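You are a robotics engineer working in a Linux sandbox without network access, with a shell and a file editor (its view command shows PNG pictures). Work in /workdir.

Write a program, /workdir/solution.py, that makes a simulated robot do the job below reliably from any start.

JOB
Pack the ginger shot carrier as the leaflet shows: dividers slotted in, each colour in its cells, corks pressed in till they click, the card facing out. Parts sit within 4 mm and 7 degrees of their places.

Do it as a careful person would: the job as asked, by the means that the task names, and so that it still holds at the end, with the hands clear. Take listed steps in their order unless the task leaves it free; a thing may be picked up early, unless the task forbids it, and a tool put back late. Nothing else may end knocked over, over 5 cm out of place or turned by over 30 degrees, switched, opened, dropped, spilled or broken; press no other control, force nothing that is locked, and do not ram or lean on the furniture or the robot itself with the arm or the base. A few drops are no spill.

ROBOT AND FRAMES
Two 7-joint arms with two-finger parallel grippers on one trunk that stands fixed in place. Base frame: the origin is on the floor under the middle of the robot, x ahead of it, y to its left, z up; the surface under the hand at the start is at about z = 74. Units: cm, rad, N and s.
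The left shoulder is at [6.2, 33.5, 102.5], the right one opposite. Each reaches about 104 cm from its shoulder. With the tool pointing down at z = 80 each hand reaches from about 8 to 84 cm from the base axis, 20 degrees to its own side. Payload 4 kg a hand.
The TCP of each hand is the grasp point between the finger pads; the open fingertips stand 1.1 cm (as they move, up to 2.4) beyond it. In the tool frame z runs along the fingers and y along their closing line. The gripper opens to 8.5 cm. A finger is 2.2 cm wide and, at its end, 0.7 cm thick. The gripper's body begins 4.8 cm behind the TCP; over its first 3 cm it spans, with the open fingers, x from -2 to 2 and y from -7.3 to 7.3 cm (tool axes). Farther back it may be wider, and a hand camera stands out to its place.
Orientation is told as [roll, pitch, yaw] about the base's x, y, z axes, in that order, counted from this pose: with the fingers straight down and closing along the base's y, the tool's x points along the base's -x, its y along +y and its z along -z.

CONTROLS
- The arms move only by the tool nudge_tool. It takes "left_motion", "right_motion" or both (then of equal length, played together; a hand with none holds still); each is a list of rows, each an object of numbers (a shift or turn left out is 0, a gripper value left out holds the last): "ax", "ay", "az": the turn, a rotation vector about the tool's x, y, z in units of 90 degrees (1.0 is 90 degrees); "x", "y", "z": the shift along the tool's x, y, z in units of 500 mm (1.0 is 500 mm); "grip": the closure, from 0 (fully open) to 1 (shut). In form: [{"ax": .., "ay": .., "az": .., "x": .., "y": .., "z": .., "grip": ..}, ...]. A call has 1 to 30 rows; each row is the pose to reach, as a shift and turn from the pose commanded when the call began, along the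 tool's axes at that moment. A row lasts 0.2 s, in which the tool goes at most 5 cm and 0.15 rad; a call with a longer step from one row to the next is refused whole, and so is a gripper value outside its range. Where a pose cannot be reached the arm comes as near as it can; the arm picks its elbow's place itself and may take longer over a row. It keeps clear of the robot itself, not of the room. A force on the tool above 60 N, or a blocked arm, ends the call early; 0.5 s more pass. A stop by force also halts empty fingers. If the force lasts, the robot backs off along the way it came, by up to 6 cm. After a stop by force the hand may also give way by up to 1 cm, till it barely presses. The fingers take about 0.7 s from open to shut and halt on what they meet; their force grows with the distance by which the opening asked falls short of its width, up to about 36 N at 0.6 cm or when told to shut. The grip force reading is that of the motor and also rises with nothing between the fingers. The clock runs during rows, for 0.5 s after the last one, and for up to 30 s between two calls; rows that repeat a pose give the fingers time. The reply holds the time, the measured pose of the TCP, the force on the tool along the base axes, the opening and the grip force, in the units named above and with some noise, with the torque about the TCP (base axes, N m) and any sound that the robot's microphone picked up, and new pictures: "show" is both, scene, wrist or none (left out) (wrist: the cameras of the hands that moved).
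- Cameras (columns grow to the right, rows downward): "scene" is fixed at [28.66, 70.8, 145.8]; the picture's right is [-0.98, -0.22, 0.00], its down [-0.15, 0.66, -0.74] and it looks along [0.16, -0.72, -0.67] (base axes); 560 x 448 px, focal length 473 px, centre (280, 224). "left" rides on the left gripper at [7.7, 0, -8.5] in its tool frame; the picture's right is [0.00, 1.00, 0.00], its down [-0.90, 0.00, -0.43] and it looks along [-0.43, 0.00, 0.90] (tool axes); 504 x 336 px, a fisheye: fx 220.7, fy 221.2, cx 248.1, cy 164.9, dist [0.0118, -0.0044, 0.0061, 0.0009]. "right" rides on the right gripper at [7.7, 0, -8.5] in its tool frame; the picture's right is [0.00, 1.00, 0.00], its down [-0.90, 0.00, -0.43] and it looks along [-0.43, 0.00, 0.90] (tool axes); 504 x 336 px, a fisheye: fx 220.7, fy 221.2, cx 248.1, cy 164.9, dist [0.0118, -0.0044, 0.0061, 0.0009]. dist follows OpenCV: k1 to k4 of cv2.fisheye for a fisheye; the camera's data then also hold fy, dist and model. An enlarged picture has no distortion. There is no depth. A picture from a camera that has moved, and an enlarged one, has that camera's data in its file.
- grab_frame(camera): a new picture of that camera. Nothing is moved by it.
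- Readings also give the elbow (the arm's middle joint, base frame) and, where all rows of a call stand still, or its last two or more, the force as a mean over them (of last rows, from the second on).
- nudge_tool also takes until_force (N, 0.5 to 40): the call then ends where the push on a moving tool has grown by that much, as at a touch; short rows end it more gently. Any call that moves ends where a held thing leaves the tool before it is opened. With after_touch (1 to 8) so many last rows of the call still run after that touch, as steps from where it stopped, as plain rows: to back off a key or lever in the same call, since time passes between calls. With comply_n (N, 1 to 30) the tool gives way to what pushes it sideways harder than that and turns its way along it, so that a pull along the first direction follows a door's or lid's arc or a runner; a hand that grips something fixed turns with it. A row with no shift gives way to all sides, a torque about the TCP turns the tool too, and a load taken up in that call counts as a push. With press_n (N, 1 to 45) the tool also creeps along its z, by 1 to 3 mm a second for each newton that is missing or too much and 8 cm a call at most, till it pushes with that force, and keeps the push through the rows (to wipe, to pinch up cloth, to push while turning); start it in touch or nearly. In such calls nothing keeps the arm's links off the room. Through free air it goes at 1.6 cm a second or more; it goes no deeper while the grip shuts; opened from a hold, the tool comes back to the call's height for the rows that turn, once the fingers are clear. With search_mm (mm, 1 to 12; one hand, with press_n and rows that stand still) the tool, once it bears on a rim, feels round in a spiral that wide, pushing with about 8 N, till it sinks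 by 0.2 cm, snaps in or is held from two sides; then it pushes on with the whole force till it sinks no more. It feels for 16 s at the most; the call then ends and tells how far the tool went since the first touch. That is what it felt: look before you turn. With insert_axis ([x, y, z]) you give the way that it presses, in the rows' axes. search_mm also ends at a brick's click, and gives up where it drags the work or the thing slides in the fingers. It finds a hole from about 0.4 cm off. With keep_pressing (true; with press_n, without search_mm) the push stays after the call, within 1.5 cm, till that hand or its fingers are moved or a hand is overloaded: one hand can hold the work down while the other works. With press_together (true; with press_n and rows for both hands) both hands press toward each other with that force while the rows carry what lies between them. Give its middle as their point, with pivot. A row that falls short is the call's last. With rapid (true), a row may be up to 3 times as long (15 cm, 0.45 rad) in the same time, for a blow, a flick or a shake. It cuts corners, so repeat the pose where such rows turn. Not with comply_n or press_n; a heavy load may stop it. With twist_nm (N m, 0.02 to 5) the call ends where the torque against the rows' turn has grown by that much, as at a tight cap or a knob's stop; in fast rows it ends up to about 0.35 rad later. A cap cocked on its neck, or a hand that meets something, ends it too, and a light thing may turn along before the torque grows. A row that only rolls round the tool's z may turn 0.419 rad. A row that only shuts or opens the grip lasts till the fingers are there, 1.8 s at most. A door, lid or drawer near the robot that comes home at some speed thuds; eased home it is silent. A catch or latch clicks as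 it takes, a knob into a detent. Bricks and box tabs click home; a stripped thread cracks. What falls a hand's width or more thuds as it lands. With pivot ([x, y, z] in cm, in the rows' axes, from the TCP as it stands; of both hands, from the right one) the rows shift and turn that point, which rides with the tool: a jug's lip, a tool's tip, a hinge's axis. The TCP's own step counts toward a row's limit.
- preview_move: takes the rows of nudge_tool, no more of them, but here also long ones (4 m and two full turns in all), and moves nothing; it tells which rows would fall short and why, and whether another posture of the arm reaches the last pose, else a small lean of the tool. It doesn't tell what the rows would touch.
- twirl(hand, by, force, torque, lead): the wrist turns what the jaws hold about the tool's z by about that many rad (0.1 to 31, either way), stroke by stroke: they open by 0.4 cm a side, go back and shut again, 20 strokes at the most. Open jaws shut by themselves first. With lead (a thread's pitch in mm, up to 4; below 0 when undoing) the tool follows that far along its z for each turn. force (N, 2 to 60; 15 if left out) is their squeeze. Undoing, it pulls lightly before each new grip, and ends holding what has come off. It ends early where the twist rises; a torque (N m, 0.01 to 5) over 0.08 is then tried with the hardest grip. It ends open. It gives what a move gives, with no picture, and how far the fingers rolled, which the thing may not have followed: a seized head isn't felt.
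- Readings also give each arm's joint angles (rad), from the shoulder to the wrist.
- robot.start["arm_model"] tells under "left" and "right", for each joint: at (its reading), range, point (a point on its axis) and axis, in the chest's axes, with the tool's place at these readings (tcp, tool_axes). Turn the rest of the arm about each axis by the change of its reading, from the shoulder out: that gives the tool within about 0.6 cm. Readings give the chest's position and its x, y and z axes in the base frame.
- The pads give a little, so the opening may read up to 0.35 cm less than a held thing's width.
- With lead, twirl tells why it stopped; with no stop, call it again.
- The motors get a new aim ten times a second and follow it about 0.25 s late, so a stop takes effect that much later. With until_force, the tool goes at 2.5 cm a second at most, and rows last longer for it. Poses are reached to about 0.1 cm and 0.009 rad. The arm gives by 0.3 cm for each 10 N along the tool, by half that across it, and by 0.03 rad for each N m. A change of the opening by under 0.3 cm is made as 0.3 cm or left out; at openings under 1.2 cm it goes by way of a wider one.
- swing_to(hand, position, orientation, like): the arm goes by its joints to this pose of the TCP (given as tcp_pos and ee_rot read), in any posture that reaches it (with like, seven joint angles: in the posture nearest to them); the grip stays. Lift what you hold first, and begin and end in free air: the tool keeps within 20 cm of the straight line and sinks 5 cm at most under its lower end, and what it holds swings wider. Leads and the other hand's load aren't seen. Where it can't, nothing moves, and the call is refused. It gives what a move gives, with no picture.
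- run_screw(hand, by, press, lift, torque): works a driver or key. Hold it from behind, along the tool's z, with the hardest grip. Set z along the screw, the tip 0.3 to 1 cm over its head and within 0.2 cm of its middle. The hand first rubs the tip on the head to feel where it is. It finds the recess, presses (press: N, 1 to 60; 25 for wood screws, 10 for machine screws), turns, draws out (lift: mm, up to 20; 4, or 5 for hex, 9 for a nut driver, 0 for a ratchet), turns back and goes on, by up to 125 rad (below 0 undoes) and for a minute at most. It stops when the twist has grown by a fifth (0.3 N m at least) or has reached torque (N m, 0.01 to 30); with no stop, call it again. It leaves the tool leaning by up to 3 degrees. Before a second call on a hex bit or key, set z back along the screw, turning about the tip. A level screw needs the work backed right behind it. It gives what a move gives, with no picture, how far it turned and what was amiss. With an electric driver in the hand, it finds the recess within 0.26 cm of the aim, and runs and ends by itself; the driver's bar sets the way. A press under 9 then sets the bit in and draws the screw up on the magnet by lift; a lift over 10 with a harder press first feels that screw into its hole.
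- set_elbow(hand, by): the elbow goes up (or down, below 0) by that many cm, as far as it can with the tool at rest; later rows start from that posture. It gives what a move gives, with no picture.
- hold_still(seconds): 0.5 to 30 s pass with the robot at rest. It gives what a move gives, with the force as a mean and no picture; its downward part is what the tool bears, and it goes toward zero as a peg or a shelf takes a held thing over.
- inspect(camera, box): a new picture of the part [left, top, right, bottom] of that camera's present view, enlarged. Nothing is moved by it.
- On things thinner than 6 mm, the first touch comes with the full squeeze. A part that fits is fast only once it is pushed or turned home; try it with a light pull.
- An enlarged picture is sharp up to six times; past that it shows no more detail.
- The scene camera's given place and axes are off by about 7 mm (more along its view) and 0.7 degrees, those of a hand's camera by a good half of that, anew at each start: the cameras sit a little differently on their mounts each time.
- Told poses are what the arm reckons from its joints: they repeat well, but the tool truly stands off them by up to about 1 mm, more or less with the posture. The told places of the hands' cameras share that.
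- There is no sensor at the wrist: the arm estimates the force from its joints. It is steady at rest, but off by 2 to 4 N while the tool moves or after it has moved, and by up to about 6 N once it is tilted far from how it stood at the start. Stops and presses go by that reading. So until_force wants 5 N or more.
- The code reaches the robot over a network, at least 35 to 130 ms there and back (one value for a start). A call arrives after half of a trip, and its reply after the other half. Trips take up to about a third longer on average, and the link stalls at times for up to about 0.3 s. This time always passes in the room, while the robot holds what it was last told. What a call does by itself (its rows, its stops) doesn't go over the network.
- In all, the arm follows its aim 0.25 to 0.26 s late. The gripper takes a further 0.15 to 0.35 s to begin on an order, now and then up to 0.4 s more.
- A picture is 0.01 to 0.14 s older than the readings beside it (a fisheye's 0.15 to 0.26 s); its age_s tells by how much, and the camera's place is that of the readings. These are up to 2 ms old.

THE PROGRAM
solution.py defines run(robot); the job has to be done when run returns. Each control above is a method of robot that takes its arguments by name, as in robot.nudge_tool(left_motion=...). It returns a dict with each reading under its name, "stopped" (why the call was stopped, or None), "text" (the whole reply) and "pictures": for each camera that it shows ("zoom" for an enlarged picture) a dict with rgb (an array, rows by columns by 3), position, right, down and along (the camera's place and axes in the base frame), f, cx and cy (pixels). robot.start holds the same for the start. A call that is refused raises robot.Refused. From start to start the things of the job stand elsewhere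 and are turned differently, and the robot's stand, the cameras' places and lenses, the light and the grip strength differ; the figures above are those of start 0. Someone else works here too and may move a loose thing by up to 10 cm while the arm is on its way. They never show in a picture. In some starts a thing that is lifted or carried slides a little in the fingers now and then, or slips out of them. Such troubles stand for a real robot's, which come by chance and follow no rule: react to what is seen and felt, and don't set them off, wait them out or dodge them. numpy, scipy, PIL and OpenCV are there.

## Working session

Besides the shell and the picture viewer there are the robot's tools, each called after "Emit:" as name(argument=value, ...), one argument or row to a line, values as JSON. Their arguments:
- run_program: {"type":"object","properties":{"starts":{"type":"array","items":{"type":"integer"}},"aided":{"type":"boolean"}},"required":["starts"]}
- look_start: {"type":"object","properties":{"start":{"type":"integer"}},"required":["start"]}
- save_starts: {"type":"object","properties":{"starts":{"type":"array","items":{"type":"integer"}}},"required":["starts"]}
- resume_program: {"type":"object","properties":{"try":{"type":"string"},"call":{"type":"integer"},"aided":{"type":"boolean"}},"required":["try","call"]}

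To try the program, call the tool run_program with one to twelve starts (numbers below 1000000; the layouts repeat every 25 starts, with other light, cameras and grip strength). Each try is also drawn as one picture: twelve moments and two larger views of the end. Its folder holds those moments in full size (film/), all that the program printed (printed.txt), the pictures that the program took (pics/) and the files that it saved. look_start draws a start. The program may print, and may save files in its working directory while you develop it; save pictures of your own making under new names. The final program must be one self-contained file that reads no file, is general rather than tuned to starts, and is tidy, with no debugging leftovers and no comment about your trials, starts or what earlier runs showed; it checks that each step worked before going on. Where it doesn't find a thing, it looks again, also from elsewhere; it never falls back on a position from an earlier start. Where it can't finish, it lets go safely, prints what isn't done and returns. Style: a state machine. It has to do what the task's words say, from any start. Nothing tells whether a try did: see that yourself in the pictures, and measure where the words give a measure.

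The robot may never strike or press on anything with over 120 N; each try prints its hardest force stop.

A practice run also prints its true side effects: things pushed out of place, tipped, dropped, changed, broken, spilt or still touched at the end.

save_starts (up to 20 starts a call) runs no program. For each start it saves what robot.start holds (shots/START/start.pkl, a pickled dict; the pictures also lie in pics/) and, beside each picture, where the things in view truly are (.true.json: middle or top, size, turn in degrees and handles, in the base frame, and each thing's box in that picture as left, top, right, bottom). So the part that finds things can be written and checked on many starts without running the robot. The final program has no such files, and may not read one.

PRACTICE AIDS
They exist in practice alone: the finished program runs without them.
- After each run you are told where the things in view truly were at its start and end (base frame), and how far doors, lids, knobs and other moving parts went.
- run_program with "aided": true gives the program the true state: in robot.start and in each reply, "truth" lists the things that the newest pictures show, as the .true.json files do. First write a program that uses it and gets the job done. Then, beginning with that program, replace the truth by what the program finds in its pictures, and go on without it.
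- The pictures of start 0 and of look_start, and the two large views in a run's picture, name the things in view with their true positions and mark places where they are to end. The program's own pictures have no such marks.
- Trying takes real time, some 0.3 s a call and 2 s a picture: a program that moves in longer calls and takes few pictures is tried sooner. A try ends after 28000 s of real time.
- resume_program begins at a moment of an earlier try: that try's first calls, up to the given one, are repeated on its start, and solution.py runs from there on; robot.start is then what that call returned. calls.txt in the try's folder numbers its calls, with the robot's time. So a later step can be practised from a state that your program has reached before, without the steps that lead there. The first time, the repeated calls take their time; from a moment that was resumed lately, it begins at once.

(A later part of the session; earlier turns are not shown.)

```bash
cd /workdir; cat dev/src/f_plan.py
```

```text
# ---------------------------------------------------------------------------- planning

STEEPEST = 1.0            # the most that a hand leans near the table
HOVER = 6.0               # how far above its grasp a hand stops to look
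YAW_CHANGES = np.array(sorted(np.arange(-5, 7) * np.pi / 6, key=abs))


def hand_balls(opening):
    """Balls (x, y, z, radius) in the tool's frame that cover the hand, the bulky parts with room to spare."""
    tip, half = fingertip(opening), opening / 2
    finger = [(x, half + out, tip - up, radius) for up, out, radius, width in (
        (0.35, 0.35, 0.36, 0.8), (1.0, 0.42, 0.43, 0.75), (1.8, 0.55, 0.56, 0.6), (2.6, 0.7, 0.7, 0.5),
        (3.4, 0.8, 0.8, 0.4), (4.3, 1.6, 1.0, 0.5), (5.2, 2.2, 1.05, 0.7), (5.2, 0.6, 1.0, 1.0))
        for x in (-width, 0, width)]
    finger += [(x, y, z, 1.3) for x in (-0.8, 0.8) for z in (-4.6, -6.2, -7.8)
               for y in (1.0, 3.0, 5.0 + opening / 7.5)]
    body = [(0, 0, z, 4.3) for z in range(-11, -18, -3)] + [(0, 0, z, 5.5) for z in range(-22, -35, -4)]
    body += [(8.2, 0, -9.9, 2.4), (5.5, 0, -11.5, 2.2)] + [(-4.6, y, z, 1.9) for y in (-1, 1) for z in (-9.3, -11.7)]
    body += [(x, y, -15.4, 2.6) for x in (4.5, 6.8) for y in (-3.2, 0, 3.2)]
    return np.array(finger + [(x, -y, z, r) for x, y, z, r in finger] + body)


def held_balls(shape, hold):
    """Points on a held part, as balls in the tool's frame."""
    points = np.vstack([along_lines(hull, np.roll(hull, -1, axis=0), 1.5)[0] for hull in shape.hulls])
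    return np.c_[hold(points), np.zeros(len(points))]


def clearance(balls, poses, solids, enough=3.0):
    """The least gap between the solids and the balls, which ride on the tool through the poses."""
    centres = np.vstack([tool_frame(pose)(balls[:, :3]) for pose in poses])
    return gap_between(centres, np.tile(balls[:, 3], len(poses)), solids, enough)


def gap_between(centres, radii, solids, enough=3.0):
    for solid in solids:
        near = np.linalg.norm(centres - solid.frame.p, axis=1) - radii < np.linalg.norm(solid.half) + enough
        if near.any():
            enough = min(enough, (solid.distance(centres[near]) - radii[near]).min())
    return enough


@dataclass
class Grasp:
    hold: Frame           # the part's frame in the tool's
    pose: np.ndarray
    width: float
    opening: float
    cost: float

    @property
    def release(self):
        return min(self.opening, self.width + 0.9)


@dataclass
class Plan:
    arm: Arm
    part: Part
    grasp: Grasp
    goal: Frame           # where the part is to be let go
    goal_yaw: float       # of the hand, with its winding
    packs: bool           # whether the goal is the part's place in the crate


def signed_tilt(frame, yaw):
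    """How far a frame's z leans toward the direction `yaw`."""
    return np.arctan2(frame.R[:2, 2] @ (np.cos(yaw), np.sin(yaw)), frame.R[2, 2])


def grasps(part, ground, pitches):
    """Ways to take a part with the fingers closing level: plates by their faces, the others across their axis."""
    frame, axis = part.frame, part.frame.R[:, 2]
    if part.shape in PLATES:
        yaws = frame.yaw + np.array([-np.pi / 2, np.pi / 2])
        top, width = part.shape.hulls[0].max(0)[2], 2 * part.shape.hulls[0].max(0)[0]
        depth, best, shifts = {SHORT: (2.2, 1.5, (1.5, 0, 3, -1.5, -3)), HANDLE: (2.2, -1.5, (-1.5, -3, 0, 3)),
                               CARD: (0.9, 2, (2, 0, -2))}[part.shape]
        holds = [(frame((0, 0, top)), shift, depth, width, width + spare, abs(shift - best) / 3 + 0.3 * (spare < 1))
                 for shift in shifts for spare in (1.6, 0.9)]
    else:
        standing = abs(axis[2]) > 0.995
        yaws = (np.linspace(0, 2 * np.pi, 24, endpoint=False) if standing
                else np.arctan2(axis[1], axis[0]) + np.array([0, np.pi]))
        height, depth, width = ((1.9, 0.65, 2 * CAP_RADIUS) if part.shape is CORK
                                else (8.5, 0.9, 2 * NECK_RADIUS) if axis[2] > 0.9 and max(map(abs, pitches)) < 0.1
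                                else (8.8, 0.7, 2 * NECK_RADIUS) if axis[2] > 0.9 else (4.2, 0.9, 2 * BOTTLE_RADIUS))
        variants = [(0, 0), (0.5, 0), (-0.5, 0)] if standing else [(0, 0), (0, 0.35), (0, 0.6)]
        holds = [(frame(height * Z), shift, depth - less, width, width + spare, 0.3 * (spare < 1) + 2 * (less + abs(shift)))
                 for spare in (1.6, 0.9) for shift, less in variants]
    for yaw, pitch, (contact, shift, depth, width, opening, cost) in itertools.product(yaws, pitches, holds):
        pose = np.r_[contact, 0, pitch, yaw]
        tool = tool_frame(pose).R
        pose[:3] += shift * np.array([np.cos(yaw), np.sin(yaw), 0]) + (depth - fingertip(width)) * tool[:, 2]
        pose[2] += max(0, ground + 0.22 - (contact[2] - depth * np.cos(pitch) - 1.1 * abs(np.sin(pitch))))
        yield Grasp(tool_frame(pose).inverse() @ frame, pose, width, opening, cost + abs(pitch))


class Planner:
    """Finds grasps and routes that keep the hand and the arm clear of the scene."""

    def __init__(self, arms):
        self.arms, self.scene = arms, None
        self.robot_solids = {arm: [] for arm in arms}
        for arm in arms:
            parked = PARK_POSE * arm.mirror
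            _, _, points = arm.chain.forward(np.array(PARK_POSTURE))
            column = rod(points[1] - 30 * Z, points[1], 6.5)
            body = [rod(points[1], points[3], 9), rod(points[3], points[5], 9), rod(points[5], parked[:3] + 8 * Z, 11)]
            for other in arms:
                self.robot_solids[other] += [column] + body * (other is not arm)

    def solids(self, arm, without=None):
        return self.robot_solids[arm] + (self.scene.solids(without) if self.scene else [])

    def route(self, start, goal, balls, solids, shoulder=None):
        """Waypoints up, across and down; given a shoulder, the ways up and down slant toward it where it is far.

        The way across lies above the height of a bottle, since loose things may have been moved.
        """
        if np.linalg.norm((goal - start)[:2]) < 1.5 and np.abs(goal - start)[3:].max() < 0.15:
            return [goal]
        floor = self.scene.origin.p[2] + BOTTLE_HEIGHT + 1 if self.scene else 0
        lows = [pose[2] + max(0, floor - (tool_frame(pose)(balls[:, :3])[:, 2] - balls[:, 3]).min())
                for pose in (start, goal)]
        for height in min(lows) + np.arange(0, 36, 2.0):
            legs = []
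            for pose, low in zip((start, goal), lows):
                top = moved(pose, (max(height, low) - pose[2]) * Z)
                inward = np.zeros(3) if shoulder is None else (shoulder - pose[:3]) * (1, 1, 0)
                pull = np.clip(np.linalg.norm(inward) - 54, 0, 10)
                legs.append([moved(pose, min(3.2, top[2] - pose[2]) * Z), moved(top, pull * unit(inward))] if pull else [top])
            way = legs[0] + legs[1][::-1]
            poses = [way[0]] + [pose for leg in zip(way, way[1:]) for pose in steps(*leg, 2.0)]
            if clearance(balls, poses, solids, 1.3) > 1.2:
                return [pose for before, pose in zip([start] + way, way + [goal]) if not np.allclose(before, pose)]
        return None

    def follow(self, arm, joints, waypoints, solids):
        """The arm's joints at the end of the waypoints; None if it can't follow them or its forearm isn't clear."""
        forearm = []
        for start, goal in zip(waypoints, waypoints[1:]):
            for pose in steps(start, goal, 7.0, 0.25):
                joints = arm.chain.track(joints, tool_frame(pose))
                if joints is None:
                    return None
                forearm.append(np.linspace(*arm.chain.forward(joints)[2][[3, 5]], 5))
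        centres = np.vstack(forearm)
        return joints if gap_between(centres, np.full(len(centres), 6.0), solids, 1.0) > 0 else None

    def travel(self, arm, start, joints, goal, balls, solids, beyond=()):
        """Waypoints to a pose, in whichever winding of the wrist gets there and on by the shifts `beyond`."""
        change = wrap(goal[5] - start[5])
        yaws = start[5] + np.array([change, change - 2 * np.pi * np.sign(change)])
        for yaw, shoulder in itertools.product(yaws, (None, arm.chain.points[1])):
            if abs(joints[6] - arm.mirror[5] * (yaw - start[5])) > 4.2:
                continue
            wound = np.r_[goal[:5], yaw]
            waypoints = self.route(start, wound, balls, solids, shoulder)
            if waypoints is None:
                continue
            end = self.follow(arm, joints, [start, *waypoints, *(moved(wound, shift) for shift in beyond)], solids)
            if end is not None:
                return waypoints, end
        return None, None

    def clear_grasps(self, arm, part, pitches, yaw_now):
        """The grasps that the hand can come down to, the best first."""
        solids, rated = self.solids(arm, part), []
        solids = [solid for solid in solids if solid.distance(part.middle[None])[0] < 45]
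        for grasp in grasps(part, float(self.scene.ground(part.middle)), pitches):
            balls = hand_balls(grasp.opening)
            gap = clearance(balls, [grasp.pose], solids, 1.5)
            if gap > 0.12:
                grasp.cost += 0.4 * (1.5 - gap) ** 2 + 0.05 * abs(wrap(grasp.pose[5] - yaw_now))
                rated.append(grasp)
        for grasp in sorted(rated, key=lambda grasp: grasp.cost):
            way_down = [moved(grasp.pose, height * Z) for height in np.arange(1, 14, 1.5)]
            if clearance(hand_balls(grasp.opening), way_down, solids, 0.2) > 0.12:
                yield grasp

    def reach(self, arm, start, joints, grasp):
        """The grasp as the wrist winds to it, and the joints there; None if it is out of reach."""
        waypoints, joints = self.travel(arm, start, joints, moved(grasp.pose, HOVER * Z),
                                        hand_balls(grasp.opening), self.solids(arm), [-HOVER * Z])
        return waypoints and (replace(grasp, pose=np.r_[grasp.pose[:5], waypoints[-1][5]]), joints)

    def deliver(self, arm, part, grasp, joints, goal, rise):
        """The hand's pose and the joints with the part at a goal; None if there is no clear way."""
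        solids = self.solids(arm, part)
        pose = tool_pose(goal @ grasp.hold.inverse())
        way_down = [moved(pose, height * Z) for height in np.arange(0, rise + 8, 1.5)]
        if clearance(hand_balls(grasp.release), way_down, solids, 0.2) < 0.05:
            return None
        balls = np.vstack([hand_balls(grasp.width), held_balls(part.shape, grasp.hold)])
        waypoints, joints = self.travel(arm, grasp.pose, joints, moved(pose, rise * Z), balls, solids,
                                        [-rise * Z, 4 * Z])
        return waypoints and (moved(waypoints[-1], (4 - rise) * Z), joints)

    def packing(self, arm, part, place):
        """A plan that takes a standing part to its place in the crate."""
        target = self.scene.crate.frame @ place.frame.shifted(place.drop * Z)
        for pitches in ((0,), (-0.3, 0.3, -0.55, 0.55)):
            for grasp in itertools.islice(self.clear_grasps(arm, part, pitches, arm.aim[5]), 24):
                reached = self.reach(arm, arm.aim, arm.joints, grasp)
                if not reached:
                    continue
                grasp, joints = reached
                if part.shape in PLATES:
                    goals = [target] + [target @ placed((0, 0, 0), np.pi)] * (part.shape is not CARD)
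                    goals.sort(key=lambda goal: abs(wrap(goal.yaw - part.frame.yaw)))
                else:
                    outward = self.scene.crate.frame.yaw + np.pi * (place.frame.p[0] > 0)
                    goals = [Frame(target.p, self.righted(grasp, yaw, 0.0)[0]) for yaw in (outward, outward + np.pi)]
                for goal in goals:
                    if end := self.deliver(arm, part, grasp, joints, goal, place.rise):
                        return Plan(arm, part, grasp, goal, end[0][5], True)
        return None

    @staticmethod
    def righted(grasp, yaw, tilt):
        """A held part's axes with the hand at a yaw and pitched till the part has that tilt; and that pitch."""
        now = signed_tilt(tool_frame(grasp.pose) @ grasp.hold, grasp.pose[5])
        pitch = min((grasp.pose[4] + wrap(s * tilt - now) for s in SIGNS), key=abs)
        return tool_frame(np.array([0, 0, 0, 0, pitch, yaw])).R @ grasp.hold.R, pitch

    def free_spots(self, arm, part, away_from=None):
        """Spots on the board with room round them and handy for the arm, the best first."""
        scene = self.scene
        spots = scene.origin(ground_grid((-15, 11), (-36, 37), 2.0))
        room = np.min([solid.distance(spots + 0.7 * Z) for other in scene.parts(part) for solid in other.solids]
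                      + [RACK.within(scene.origin).distance(spots)], axis=0)
        if away_from is not None:
            room = np.minimum(room, np.linalg.norm((spots - away_from)[:, :2], axis=1) - 6)
        span = np.linalg.norm((spots - arm.chain.points[1])[:, :2], axis=1)
        scores = (np.minimum(room, 11) - 0.4 * np.maximum(np.abs(span - 44) - 6, 0)
                  - 0.08 * np.linalg.norm(spots - part.middle, axis=1))
        scores[room < part.radius * (part.frame.tilt > 0.5) + 3.5] = -np.inf
        return [spots[i] for i in itertools.islice(peaks(spots, scores, -99, 5.0), 8)]

    def setting_down(self, arm, part, tilt, away_from=None):
        """A plan that sets a bottle or cork on a free spot with the given tilt, from where it can be taken on."""
        spots = self.free_spots(arm, part, away_from)
        for grasp in itertools.islice(self.turning_grasps(arm, part, tilt, arm.aim[5]), 8):
            reached = self.reach(arm, arm.aim, arm.joints, grasp)
            if not reached:
                continue
            grasp, joints = reached
            for spot, change in itertools.product(spots, YAW_CHANGES):
                laid = resting(part.shape, spot + 0.05 * Z, turned=self.righted(grasp, grasp.pose[5] + change, tilt)[0])
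                end = self.deliver(arm, part, grasp, joints, laid.frame, 2.0)
                if end and (tilt < 0.1 or self.can_turn(arm, part, laid, *end)):
                    return Plan(arm, part, grasp, laid.frame, end[0][5], False)
        return None

    def turning_grasps(self, arm, part, tilt, yaw_now):
        """The clear grasps from which the hand can bring a part to a tilt without leaning too far."""
        half = abs(part.frame.tilt - tilt) / 2
        pitches = sorted({round(s * half + extra, 2) for s in SIGNS for extra in (0, -0.2, 0.2, -0.45, 0.45)})
        rated = [(max(abs(grasp.pose[4]), abs(self.righted(grasp, 0, tilt)[1])), grasp) for grasp in
                 self.clear_grasps(arm, part, [pitch for pitch in pitches if abs(pitch) <= STEEPEST], yaw_now)]
        rated.sort(key=lambda pair: 3 * pair[0] + pair[1].cost - abs(pair[1].pose[4]))
        return [grasp for lean, grasp in rated if lean <= STEEPEST]

    def can_turn(self, arm, part, laid, pose, joints):
        """Whether the part, once it lies so, can be taken for its next turn toward upright."""
        kept, part.frame = part.frame, laid.frame
        options = self.turning_grasps(arm, part, tilts_for(part)[0], pose[5])[:3]
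        possible = any(self.reach(arm, pose, joints, grasp) for grasp in options)
        part.frame = kept
        return possible


def tilts_for(part):
    """How to set a part down: a quarter turn nearer to upright, or else as it is."""
    quarters = round(part.frame.tilt / (np.pi / 2))
    return [quarter * np.pi / 2 for quarter in (quarters - 1, quarters) if quarter >= 0]
```

```bash
cd /workdir; cat dev/src/g_job.py
```

```text
# ---------------------------------------------------------------------------- the job

SURVEY_HEIGHT = 30.0      # of the hand over the board: above the leaflet and all else
ENTRY_GAP = 0.5           # a part is lined up this far above where it enters
IN_HAND = [0.1, 0.04, 0.4, 0.003, 0.04, 0.003]    # spreads for `fit`: a part slides down along the pads and swings
ENTRY_OFFSETS = [(0, 0), (0, 0), (0, 0.08), (0, -0.08), (0.07, 0), (-0.07, 0), (0, 0.16), (0, -0.16)]   # across, along
CALIBRATION_SIGHTS = [    # the left hand's yaw, pitch and roll, and how far it stands to its own side
    (0.1, 0, 0, 24), (0.1, 0, 0.25, 0), (0.1, -0.3, -0.2, 0), (0.3, 0, 0, -15), (1.57, 0.1, 0, 0),
    (3.1, -0.1, 0, 0), (3.1, 0, 0, 24)]
SLIPPED = "the held thing left"


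@dataclass(eq=False)
class Place:
    shape: Shape
    frame: Frame              # of the packed part, in the crate's axes
    depth: float              # how far the part goes in
    seat: "Place" = None      # a cork's bottle
    drop: float = 0.0         # the part is let go this far above its place
    ahead: float = 0.0        # its hold is measured this far in front of the crate, over the bare board
    part: Part = None
    tries: int = 0

    @property
    def rise(self):
        return self.depth - self.drop + (2.0 if self.seat else ENTRY_GAP + 0.7)


def leaflet_places():
    """The places in the leaflet's order. Ginger stands on the left, seen from the card's side."""
    floor = CRATE_FLOOR * Z
    shorts = [Place(SHORT, placed(floor + s * CELL / 2 * Y, np.pi / 2), CRATE_TOP - CRATE_FLOOR) for s in SIGNS]
    bottles = [Place(shape, Frame(floor + CELL * (row * X + column * Y)), SHORT_HEIGHT)
               for shape, column in zip(BOTTLES, (1, 0, -1)) for row in (0.5, -0.5)]
    corks = [Place(CORK, bottle.frame.shifted((BOTTLE_HEIGHT - PLUG_LENGTH) * Z), PLUG_LENGTH, bottle)
             for bottle in bottles]
    card = Place(CARD, Frame((HOLDER_X, 0, HOLDER_LEDGE)), HOLDER_TOP - HOLDER_LEDGE, drop=1.75, ahead=1.6)
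    return [*shorts, Place(HANDLE, Frame(floor), SHORT_HEIGHT), *bottles, *corks, card]


def apart(shape, one, other):
    """How far any point of a shape lies between two of its frames."""
    return np.linalg.norm(one(shape.hulls[0]) - other(shape.hulls[0]), axis=1).max()


def in_place(part, nominal):
    middle = part.shape.hulls[0].mean(0)
    return np.linalg.norm(part.frame(middle) - nominal(middle)) < 0.4 and part.frame.tilt < 0.1


class State(enum.Enum):
    FIND_CRATE = enum.auto()
    SURVEY = enum.auto()
    SEARCH = enum.auto()
    STUDY = enum.auto()
    CHOOSE = enum.auto()
    GRASP = enum.auto()
    CARRY = enum.auto()
    SET_DOWN = enum.auto()
    INSERT = enum.auto()
    PRESS = enum.auto()
    PUT_BACK = enum.auto()
    CHECK = enum.auto()
    FINISH = enum.auto()
    DONE = enum.auto()


class Slipped(Exception):
    """The held part has left the fingers."""


class Packer:
    """The state machine: each state is a method of its name that returns the next state."""

    def __init__(self, robot):
        readings = dict(robot.start)
        self.robot = robot
        self.arms = [Arm(robot, side, readings) for side in ("left", "right")]
        self.planner = Planner(self.arms)
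        self.places = leaflet_places()
        self.scene = None
        self.busy = None          # the arm that isn't parked
        self.plan = None
        self.hold = None          # the held part's frame in the tool's
        self.taken_at = None      # the hand's pose when it took that part
        self.views, self.barren = [], []      # the last survey or search, and the spots ruled out in it
        self.lost_at = None
        self.surveys = 0

    def run(self):
        state = State.FIND_CRATE
        while state is not State.DONE:
            try:
                state = getattr(self, state.name.lower())()
            except Slipped:
                state = self.after_slip()

    @property
    def place(self):
        return next((place for place in self.places if not place.part), None)

    # ---- moving

    def park(self, arm):
        """Take an arm out of the way, and put its elbow back up."""
        parked = PARK_POSE * arm.mirror
        waypoints, _ = self.planner.travel(arm, arm.aim, arm.joints, parked, hand_balls(arm.opening),
                                           self.planner.solids(arm))
        stop = arm.move(*waypoints or [moved(arm.aim, max(parked[2] - arm.aim[2], 0) * Z)])
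        if stop or np.abs(wrap(arm.joints - PARK_POSTURE)).max() > 0.5:
            arm.reset_posture()
        self.busy = None

    def go(self, arm, pose, beyond=(), opening=None):
        """Travel to a pose by a clear route, if there is one that lets the arm go on by the shifts `beyond`."""
        part = self.plan.part if self.hold else None
        balls = hand_balls(opening or arm.opening)
        if part:
            balls = np.vstack([balls, held_balls(part.shape, self.hold)])
        waypoints, _ = self.planner.travel(arm, arm.aim, arm.joints, pose, balls,
                                           self.planner.solids(arm, part), beyond)
        if not waypoints:
            return False
        if self.busy not in (arm, None):
            self.park(self.busy)
        self.busy = arm
        if len(waypoints) > 1 and np.allclose(waypoints[0][:2], arm.aim[:2]):
            self.checked(arm.move(waypoints.pop(0), stride=2.0 if part else 4.8))
        return not self.checked(arm.move(*waypoints, opening=opening, stride=3.5 if part else 4.8, settle=True))

    def checked(self, stop):
        """The reason for a stop, unless it is that the held part is gone."""
        if self.hold and (SLIPPED in (stop or "") or self.plan.arm.opening < self.plan.grasp.width / 2 - 0.2):
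            raise Slipped
        return stop

    def arms_for(self, point):
        return sorted(self.arms, key=lambda arm: np.linalg.norm(point - arm.chain.points[1]) - 8 * (arm is self.busy))

    def sight(self, arm, poses, target, radius):
        """A picture of a target from the first of the poses that the arm can get to, or None."""
        for pose in poses:
            way_down = [moved(pose, height * Z) for height in range(0, 16, 2)]
            if clearance(hand_balls(arm.opening), way_down, self.planner.solids(arm)) > 1.5 and self.go(arm, pose):
                return arm.look(target, radius)
        return None

    def look_round(self, target, radius, distance, facing=None):
        """Pictures of a spot from several sides; if it can be, with the hand's yaw near `facing`."""
        for arm, farther in itertools.product(self.arms_for(target), (0, 7)):
            yaws = (arm.aim[5] if facing is None else facing) + YAW_CHANGES
            views = [self.sight(arm, [arm.sight_pose(target, distance + farther, yaw, pitch, roll) for yaw in yaws],
                                target, radius) for pitch, roll in ((0.1, 0.3), (0.1, -0.3), (-0.35, 0))]
            views = [view for view in views if view]
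            if len(views) > 1:
                return views
        return []

    # ---- finding things

    def find_crate(self):
        """Find the crate, and calibrate each hand's camera on it."""
        table_height = 74.0
        for arm in self.arms:
            arm.move(moved(arm.aim, max(PARK_POSE[2] - arm.aim[2], 0) * Z))
        for arm in sorted(self.arms, key=lambda arm: -abs(arm.aim[1])):
            arm.reset_posture()
        crate, views = None, []
        for arm, (x, y) in itertools.product(self.arms, ((48, 20), (48, -2), (60, 10), (36, 10))):
            if not crate and self.go(arm, np.array([x, y, PARK_POSE[2], 0, 0, np.pi / 2]) * arm.mirror):
                views.append(arm.look(np.array([x, 0, table_height]), 28))
                crate = find_crate(views, table_height) if len(views) > 1 else None
        if not crate:
            return State.FINISH
        left, right = self.arms
        crate = self.calibrate(left, crate)
        right.offset = self.calibrate(right, crate).frame.p - crate.frame.p
        right.aim = moved(right.aim, -right.offset)
        self.scene = self.planner.scene = Scene(crate)
        return State.SURVEY

    def calibrate(self, arm, crate):
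        """Fit the crate and the mounting of the arm's camera to pictures from several sides."""
        middle, side = crate.frame(3 * Z), arm.mirror[5]
        views = [self.sight(arm, [moved(arm.sight_pose(middle, 26, side * yaw, pitch, side * roll), side * shift * Y)
                                  for shift in (aside, aside + 5)], middle, 11.5)
                 for yaw, pitch, roll, aside in CALIBRATION_SIGHTS]
        views = [view for view in views if view]
        for reach in (1.5, 0.2):
            crate = fit(crate, views, [2, 2, 1, 1e-4, 1e-4, 0.1], reach, calibrate=True)
        return crate

    def survey(self):
        """Look over the whole table, each time from other places."""
        origin, views = self.scene.origin, []
        yaw, shift = np.pi / 2 + (0, -1.0, 1.0)[self.surveys % 3], (0, 7, -4)[self.surveys % 3]
        for arm in sorted(self.arms, key=lambda arm: arm is not self.busy):
            for index, across in enumerate((-2, 12, 26, 40, 54)):
                row = origin((0, arm.mirror[1] * (across + shift), 0))
                stations = [np.array([x, row[1] + 3 * arm.mirror[1], row[2] + SURVEY_HEIGHT, 0, 0, yaw * arm.mirror[5]])
                            for x in ((46, 38), (58, 52, 44))[index % 2]]
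                if any(self.go(arm, station) for station in stations):
                    views += [arm.look(row + ahead * X, 17) for ahead in (-5, 20)]
        self.surveys += 1
        if not self.scene.leaflet:
            self.scene.find_leaflet(views)
        self.scene.drop_absent(views)
        self.views, self.barren = views, []
        return State.STUDY

    def search(self):
        """Look round the spot where a part was lost."""
        self.views, self.barren = self.look_round(self.lost_at, 16, 30), []
        self.scene.drop_absent(self.views)
        return State.STUDY

    def study(self):
        """Take stock, and look closely at one part that seems not to stand upright."""
        scene = self.scene
        scene.take_stock(self.views, self.barren)
        doubtful = [part for part in scene.loose if not part.studied]
        if not doubtful:
            complete = all(scene.missing(shape) <= 0 for shape in STOCK)
            self.surveys *= not complete
            return State.CHOOSE if complete or self.surveys >= 3 else State.SURVEY
        spot = doubtful[0].middle
        views = self.look_round(spot, doubtful[0].radius + 4, 21)
        scene.loose = [part for part in scene.loose if part.studied]
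        scene.take_stock(views)
        for part in scene.loose:
            part.studied |= np.linalg.norm(part.middle - spot) < part.radius + 2
        self.barren.append(spot)
        return State.STUDY

    def lose(self, part):
        """Give a part up as gone from where it was."""
        self.scene.loose = [other for other in self.scene.loose if other is not part]
        self.lost_at = part.middle
        self.lost_at[2] = self.scene.ground(self.lost_at) + 2
        return State.SEARCH

    def after_slip(self):
        arm, part = self.plan.arm, self.plan.part
        print(f"The {part.shape.name} slipped out of the fingers.")
        part.frame, self.hold = arm.frame @ self.hold, None
        arm.move(moved(arm.aim, 8 * Z))
        return self.lose(part)

    # ---- packing

    def choose(self):
        """Plan how to fill the next place: at once, or by first turning or moving a part."""
        place = self.place
        if not place or place.tries >= 12:
            return State.FINISH
        place.tries += 1
        for _ in range(2):
            self.plan = next((plan for plan in self.plans_for(place) if plan), None)
            if self.plan:
                return State.GRASP
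            if self.busy:
                self.park(self.busy)
        return State.SURVEY if place.tries < 3 else State.FINISH

    def plans_for(self, place):
        """Plans toward filling a place, the most direct first; None for each that doesn't work out."""
        planner, scene = self.planner, self.scene
        parts = [part for part in scene.loose if part.shape is place.shape]
        parts.sort(key=lambda part: np.linalg.norm(part.middle - scene.crate.middle))
        yield from self.plans_with(parts, place)
        for part in parts:
            near = [other for other in scene.loose if other.shape not in PLATES
                    and 0 < np.linalg.norm(other.middle - part.middle) < 15]
            near.sort(key=lambda other: np.linalg.norm(other.middle - part.middle))
            for count, other in enumerate(near, 1):
                loose, scene.loose = scene.loose, [kept for kept in scene.loose if kept not in near[:count]]
                in_the_way = any(self.plans_with([part], place))
                scene.loose = loose
                if in_the_way:
                    yield from (planner.setting_down(arm, other, tilt, part.middle)
                                for tilt in tilts_for(other) for arm in self.arms_for(other.middle))

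    def plans_with(self, parts, place):
        """Plans that pack one of the parts, else that turn one toward upright, else that carry one to more room."""
        pairs = [(arm, part) for part in parts for arm in self.arms_for(part.middle)]
        yield from (self.planner.packing(arm, part, place) for arm, part in pairs if part.frame.tilt < 0.3)
        if place.shape not in PLATES:
            for step in (0, 1):
                yield from (self.planner.setting_down(arm, part, tilt)
                            for arm, part in pairs for tilt in tilts_for(part)[step:step + 1])

    def grasp(self):
        """Come down round the part, looking twice that it is still there, and close the fingers."""
        arm, part, grasp = self.plan.arm, self.plan.part, self.plan.grasp
        if not self.go(arm, moved(grasp.pose, HOVER * Z), [-HOVER * Z], grasp.opening):
            self.park(arm)
            return State.CHOOSE
        hover = arm.aim.copy()
        pose = moved(hover, grasp.pose[:3] - hover[:3])
        for guards in ({"until_force": 6}, {}):
            seen = self.scene.refit(part, [arm.look(part.middle, part.radius + 1.5)])
            shift = seen.middle - part.middle
            if seen.match < SURE[part.shape] or np.linalg.norm(shift) > 0.8:
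                arm.move(hover)
                return self.lose(part)
            part.frame = seen.frame if part.frame.tilt % np.pi > 0.1 else part.frame.shifted(shift)
            pose = moved(pose, shift)
            if arm.move(pose, settle=True, **guards):
                arm.move(hover)
                return self.lose(part)
        arm.grip(0)
        if not -0.45 < arm.opening - grasp.width < 0.3 or arm.opening < 0.05:
            arm.grip(grasp.opening)
            arm.move(hover)
            return self.lose(part)
        hold = arm.frame.inverse() @ part.frame
        self.hold = grasp.hold = hold.shifted(-hold(part.shape.hulls[0].mean(0))[1] * Y)
        self.taken_at = arm.pose
        return State.CARRY

    def carry(self):
        plan, arm = self.plan, self.plan.arm
        rise = self.place.rise if plan.packs else 2.0
        pose = tool_pose(plan.goal.shifted(rise * Z) @ self.hold.inverse(), plan.goal_yaw)
        if not self.go(arm, pose, [-rise * Z]):
            return State.PUT_BACK
        return State.INSERT if plan.packs else State.SET_DOWN

    def measure_hold(self, views):
        """See how the part sits in the fingers, starting from where it last clearly slid to."""
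        part, grasp, tool = self.plan.part, self.plan.grasp, views[0].tool
        pads = placed(tool(1.5 * Z), tool.yaw)
        for _ in range(3):
            part.frame = tool @ grasp.hold
            seen = self.scene.refit(part, views, IN_HAND, 0.7, about=pads, finest=0.06)
            if seen.match < SURE[part.shape]:
                break
            self.hold = tool.inverse() @ seen.frame
            if apart(part.shape, self.hold, grasp.hold) < 0.35:
                break
            grasp.hold = self.hold
        part.frame = tool @ self.hold

    def release(self, lift):
        arm, part = self.plan.arm, self.plan.part
        part.frame, self.hold = arm.frame @ self.hold, None
        arm.grip(self.plan.grasp.release)
        arm.move(moved(arm.aim, lift * Z), stride=2.0, settle=True)

    def set_down(self):
        """Lower the part onto the board at the planned tilt and let go."""
        plan, arm, part = self.plan, self.plan.arm, self.plan.part
        self.measure_hold([arm.look(arm.frame(self.hold.p), part.radius + 2)])
        grasp = replace(plan.grasp, hold=self.hold, pose=arm.aim)
        goal = Part(part.shape, plan.goal)
        turned = self.planner.righted(grasp, arm.aim[5], plan.goal.tilt)[0]
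        laid = resting(part.shape, np.r_[goal.middle[:2], goal.lowest], turned=turned)
        pose = tool_pose(laid.frame @ self.hold.inverse(), arm.aim[5])
        self.checked(arm.move(moved(pose, 0.6 * Z), stride=1.0))
        self.checked(arm.move(moved(pose, -0.15 * Z), stride=0.15, until_force=5))
        self.release(HOVER)
        part.frame = laid.frame
        seen = self.scene.refit(part, [arm.look(part.middle, part.radius + 1.5)])
        part.frame = seen.frame
        return State.CHOOSE if seen.match > SURE[part.shape] + 0.1 else self.lose(part)

    def seated_frame(self, views):
        """Where the held part belongs, as these views have it."""
        scene, place, part = self.scene, self.place, self.plan.part
        if place.seat:
            bottle = scene.refit(place.seat.part, views, [0.2, 0.2, 0.02, 1e-3, 1e-3, 1e-3], 0.5, finest=0.06)
            spot = bottle.frame((BOTTLE_HEIGHT - PLUG_LENGTH) * Z)
        else:
            crate = scene.refit(scene.crate, views, [0.2, 0.2, 0.04, 1e-4, 1e-4, 0.01], 0.5, finest=0.06)
            if crate.match > 0.45:
                scene.move_crate(crate.frame)
            target = scene.crate.frame @ place.frame
            if part.shape in PLATES:
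                return target @ placed((0, 0, 0), np.pi * (abs(wrap(target.yaw - part.frame.yaw)) > np.pi / 2))
            spot = target.p
        return Frame(spot, turn(np.cross(part.frame.R[:, 2], Z)) @ part.frame.R)

    def look_at_work(self):
        """Pictures of the held part and what lies under it; of a plate, also of its nearer corner."""
        arm, shape = self.plan.arm, self.plan.part.shape
        frame = arm.frame @ self.hold
        if shape not in PLATES:
            return [arm.look(frame(Z), 4 if shape is CORK else 7)]
        corner = max(shape.hulls[0][shape.hulls[0][:, 2] == 0], key=lambda point: self.hold(point)[0])
        return [arm.look(frame(corner), 3), arm.look(frame(2 * Z), 12)]

    def line_up(self, height, offset):
        """Bring the held part over its place, or that far beside it; gives the hand's height with it seated."""
        arm, place = self.plan.arm, self.place
        tolerance = 0.025 if place.shape in PLATES else 0.06
        if place.ahead:
            self.checked(arm.move(moved(arm.aim, self.scene.crate.frame.R @ (-place.ahead * X)), settle=True))
        for look in range(1 if place.ahead else 3):
            views = self.look_at_work()
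            self.measure_hold(views)
            seated = tool_pose(self.seated_frame(views) @ Frame((*offset, 0)) @ self.hold.inverse(), arm.aim[5])
            goal = moved(seated, height * Z)
            error = tool_frame(goal)(self.hold.p) - arm.frame(self.hold.p)
            if look and np.abs(error[:2]).max() < 1.6 * tolerance and abs(goal[5] - arm.pose[5]) < tolerance / 6:
                break
            self.checked(arm.home_in(goal, self.hold.p, tolerance))
        return seated[2]

    def insert(self):
        """Line the part up, lower it by feel, and let go once it is seated."""
        arm, place = self.plan.arm, self.place
        arm.clicked = False
        for offset in ENTRY_OFFSETS:
            seated = self.line_up(place.depth + (1.5 if place.seat else ENTRY_GAP), offset)
            above = arm.pose
            if self.push_home(seated):
                self.release(HOVER)
                return State.PRESS if place.seat else State.CHECK
            self.checked(arm.move(moved(above, 0.7 * Z), stride=1.0, settle=True))
        return State.PUT_BACK

    def sink_to(self, height, force, stride=0.5):
        """Lower the hand to a height; says whether it got there without a push of that force."""
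        arm = self.plan.arm
        return not self.checked(arm.move(np.r_[arm.pose[:2], height, arm.pose[3:]], stride=stride, until_force=force))

    def push_home(self, height):
        """Lower the lined-up part till the hand is at that height; says whether it is then seated."""
        arm, place = self.plan.arm, self.place
        if place.shape is CORK:
            self.sink_to(height, 9, 0.2)
            return arm.pose[2] < height + 0.9
        if place.shape in PLATES:
            entry = height + (place.depth if place.shape is CARD else CRATE_TOP - CRATE_FLOOR)
            if not self.sink_to(entry - 0.9, 6, 0.15):
                return False
            if place.shape is CARD:
                return True
            before = self.hold
            self.measure_hold(self.look_at_work())
            if apart(place.shape, before, self.hold) > 0.5:
                return False
        if not self.sink_to(height + 0.6, 10):
            return False
        self.sink_to(height - 0.8, 6, 0.15)
        return True

    def press(self):
        """Press the cork till it clicks, with the shut fingertips: in a grip it would slide."""
        arm, cork = self.plan.arm, self.plan.part
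        arm.grip(0)
        touch = np.r_[cork.frame(CORK_HEIGHT * Z) + fingertip(0) * Z, 0, 0, arm.aim[5]]
        above = moved(touch, HOVER * Z)
        arm.move(above, moved(touch, Z), settle=True)
        self.sink_to(touch[2] - 0.5, 6, 0.3)
        for force in (30, 36, 44):
            if not arm.clicked:
                arm.press(force)
        arm.move(above, stride=2.0, settle=True)
        return State.CHECK if arm.clicked else self.lose(cork)

    def put_back(self):
        """Return a part that can't be packed to where it was taken from."""
        arm, part = self.plan.arm, self.plan.part
        if self.go(arm, moved(self.taken_at, 3 * Z)):
            self.checked(arm.home_in(np.r_[moved(self.taken_at, 2 * Z)[:5], arm.aim[5]], self.hold.p, 0.03))
        self.sink_to(self.taken_at[2], 6, 0.3)
        self.release(HOVER)
        return self.lose(part)

    def check(self):
        """See that the part sits in its place: from above and, if in doubt, from other sides."""
        scene, place, part = self.scene, self.place, self.plan.part
        nominal = scene.crate.frame @ place.frame
        part.frame = Frame(np.r_[part.frame.p[:2], nominal.p[2]], nominal.R)
        for doubt in (False, True):
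            if doubt or part.shape in PLATES:
                views = self.look_round(part.middle, part.radius + 2, 24, nominal.yaw if part.shape in PLATES else None)
            else:
                views = [self.plan.arm.look(part.middle, part.radius + 1.5)]
            seen = scene.refit(part, views, [0.15, 0.15, 0.1 + 0.4 * doubt, 0.02, 0.02, 0.02], 0.5)
            if seen.match > SURE[part.shape] and in_place(seen, nominal):
                part.frame = Frame(np.r_[seen.frame.p[:2], nominal.p[2]], nominal.R)
                scene.loose.remove(part)
                scene.packed.append(part)
                place.part = part
                return State.CHOOSE
        return self.lose(part)

    def finish(self):
        """Let go, take the hands clear and say how the job stands."""
        if self.hold:
            self.release(HOVER)
        if self.busy:
            self.park(self.busy)
        undone = [place.shape.name for place in self.places if not place.part]
        print("Not packed: " + ", ".join(undone) if undone else "The carrier is packed.")
        return State.DONE


def run(robot):
    Packer(robot).run()
```

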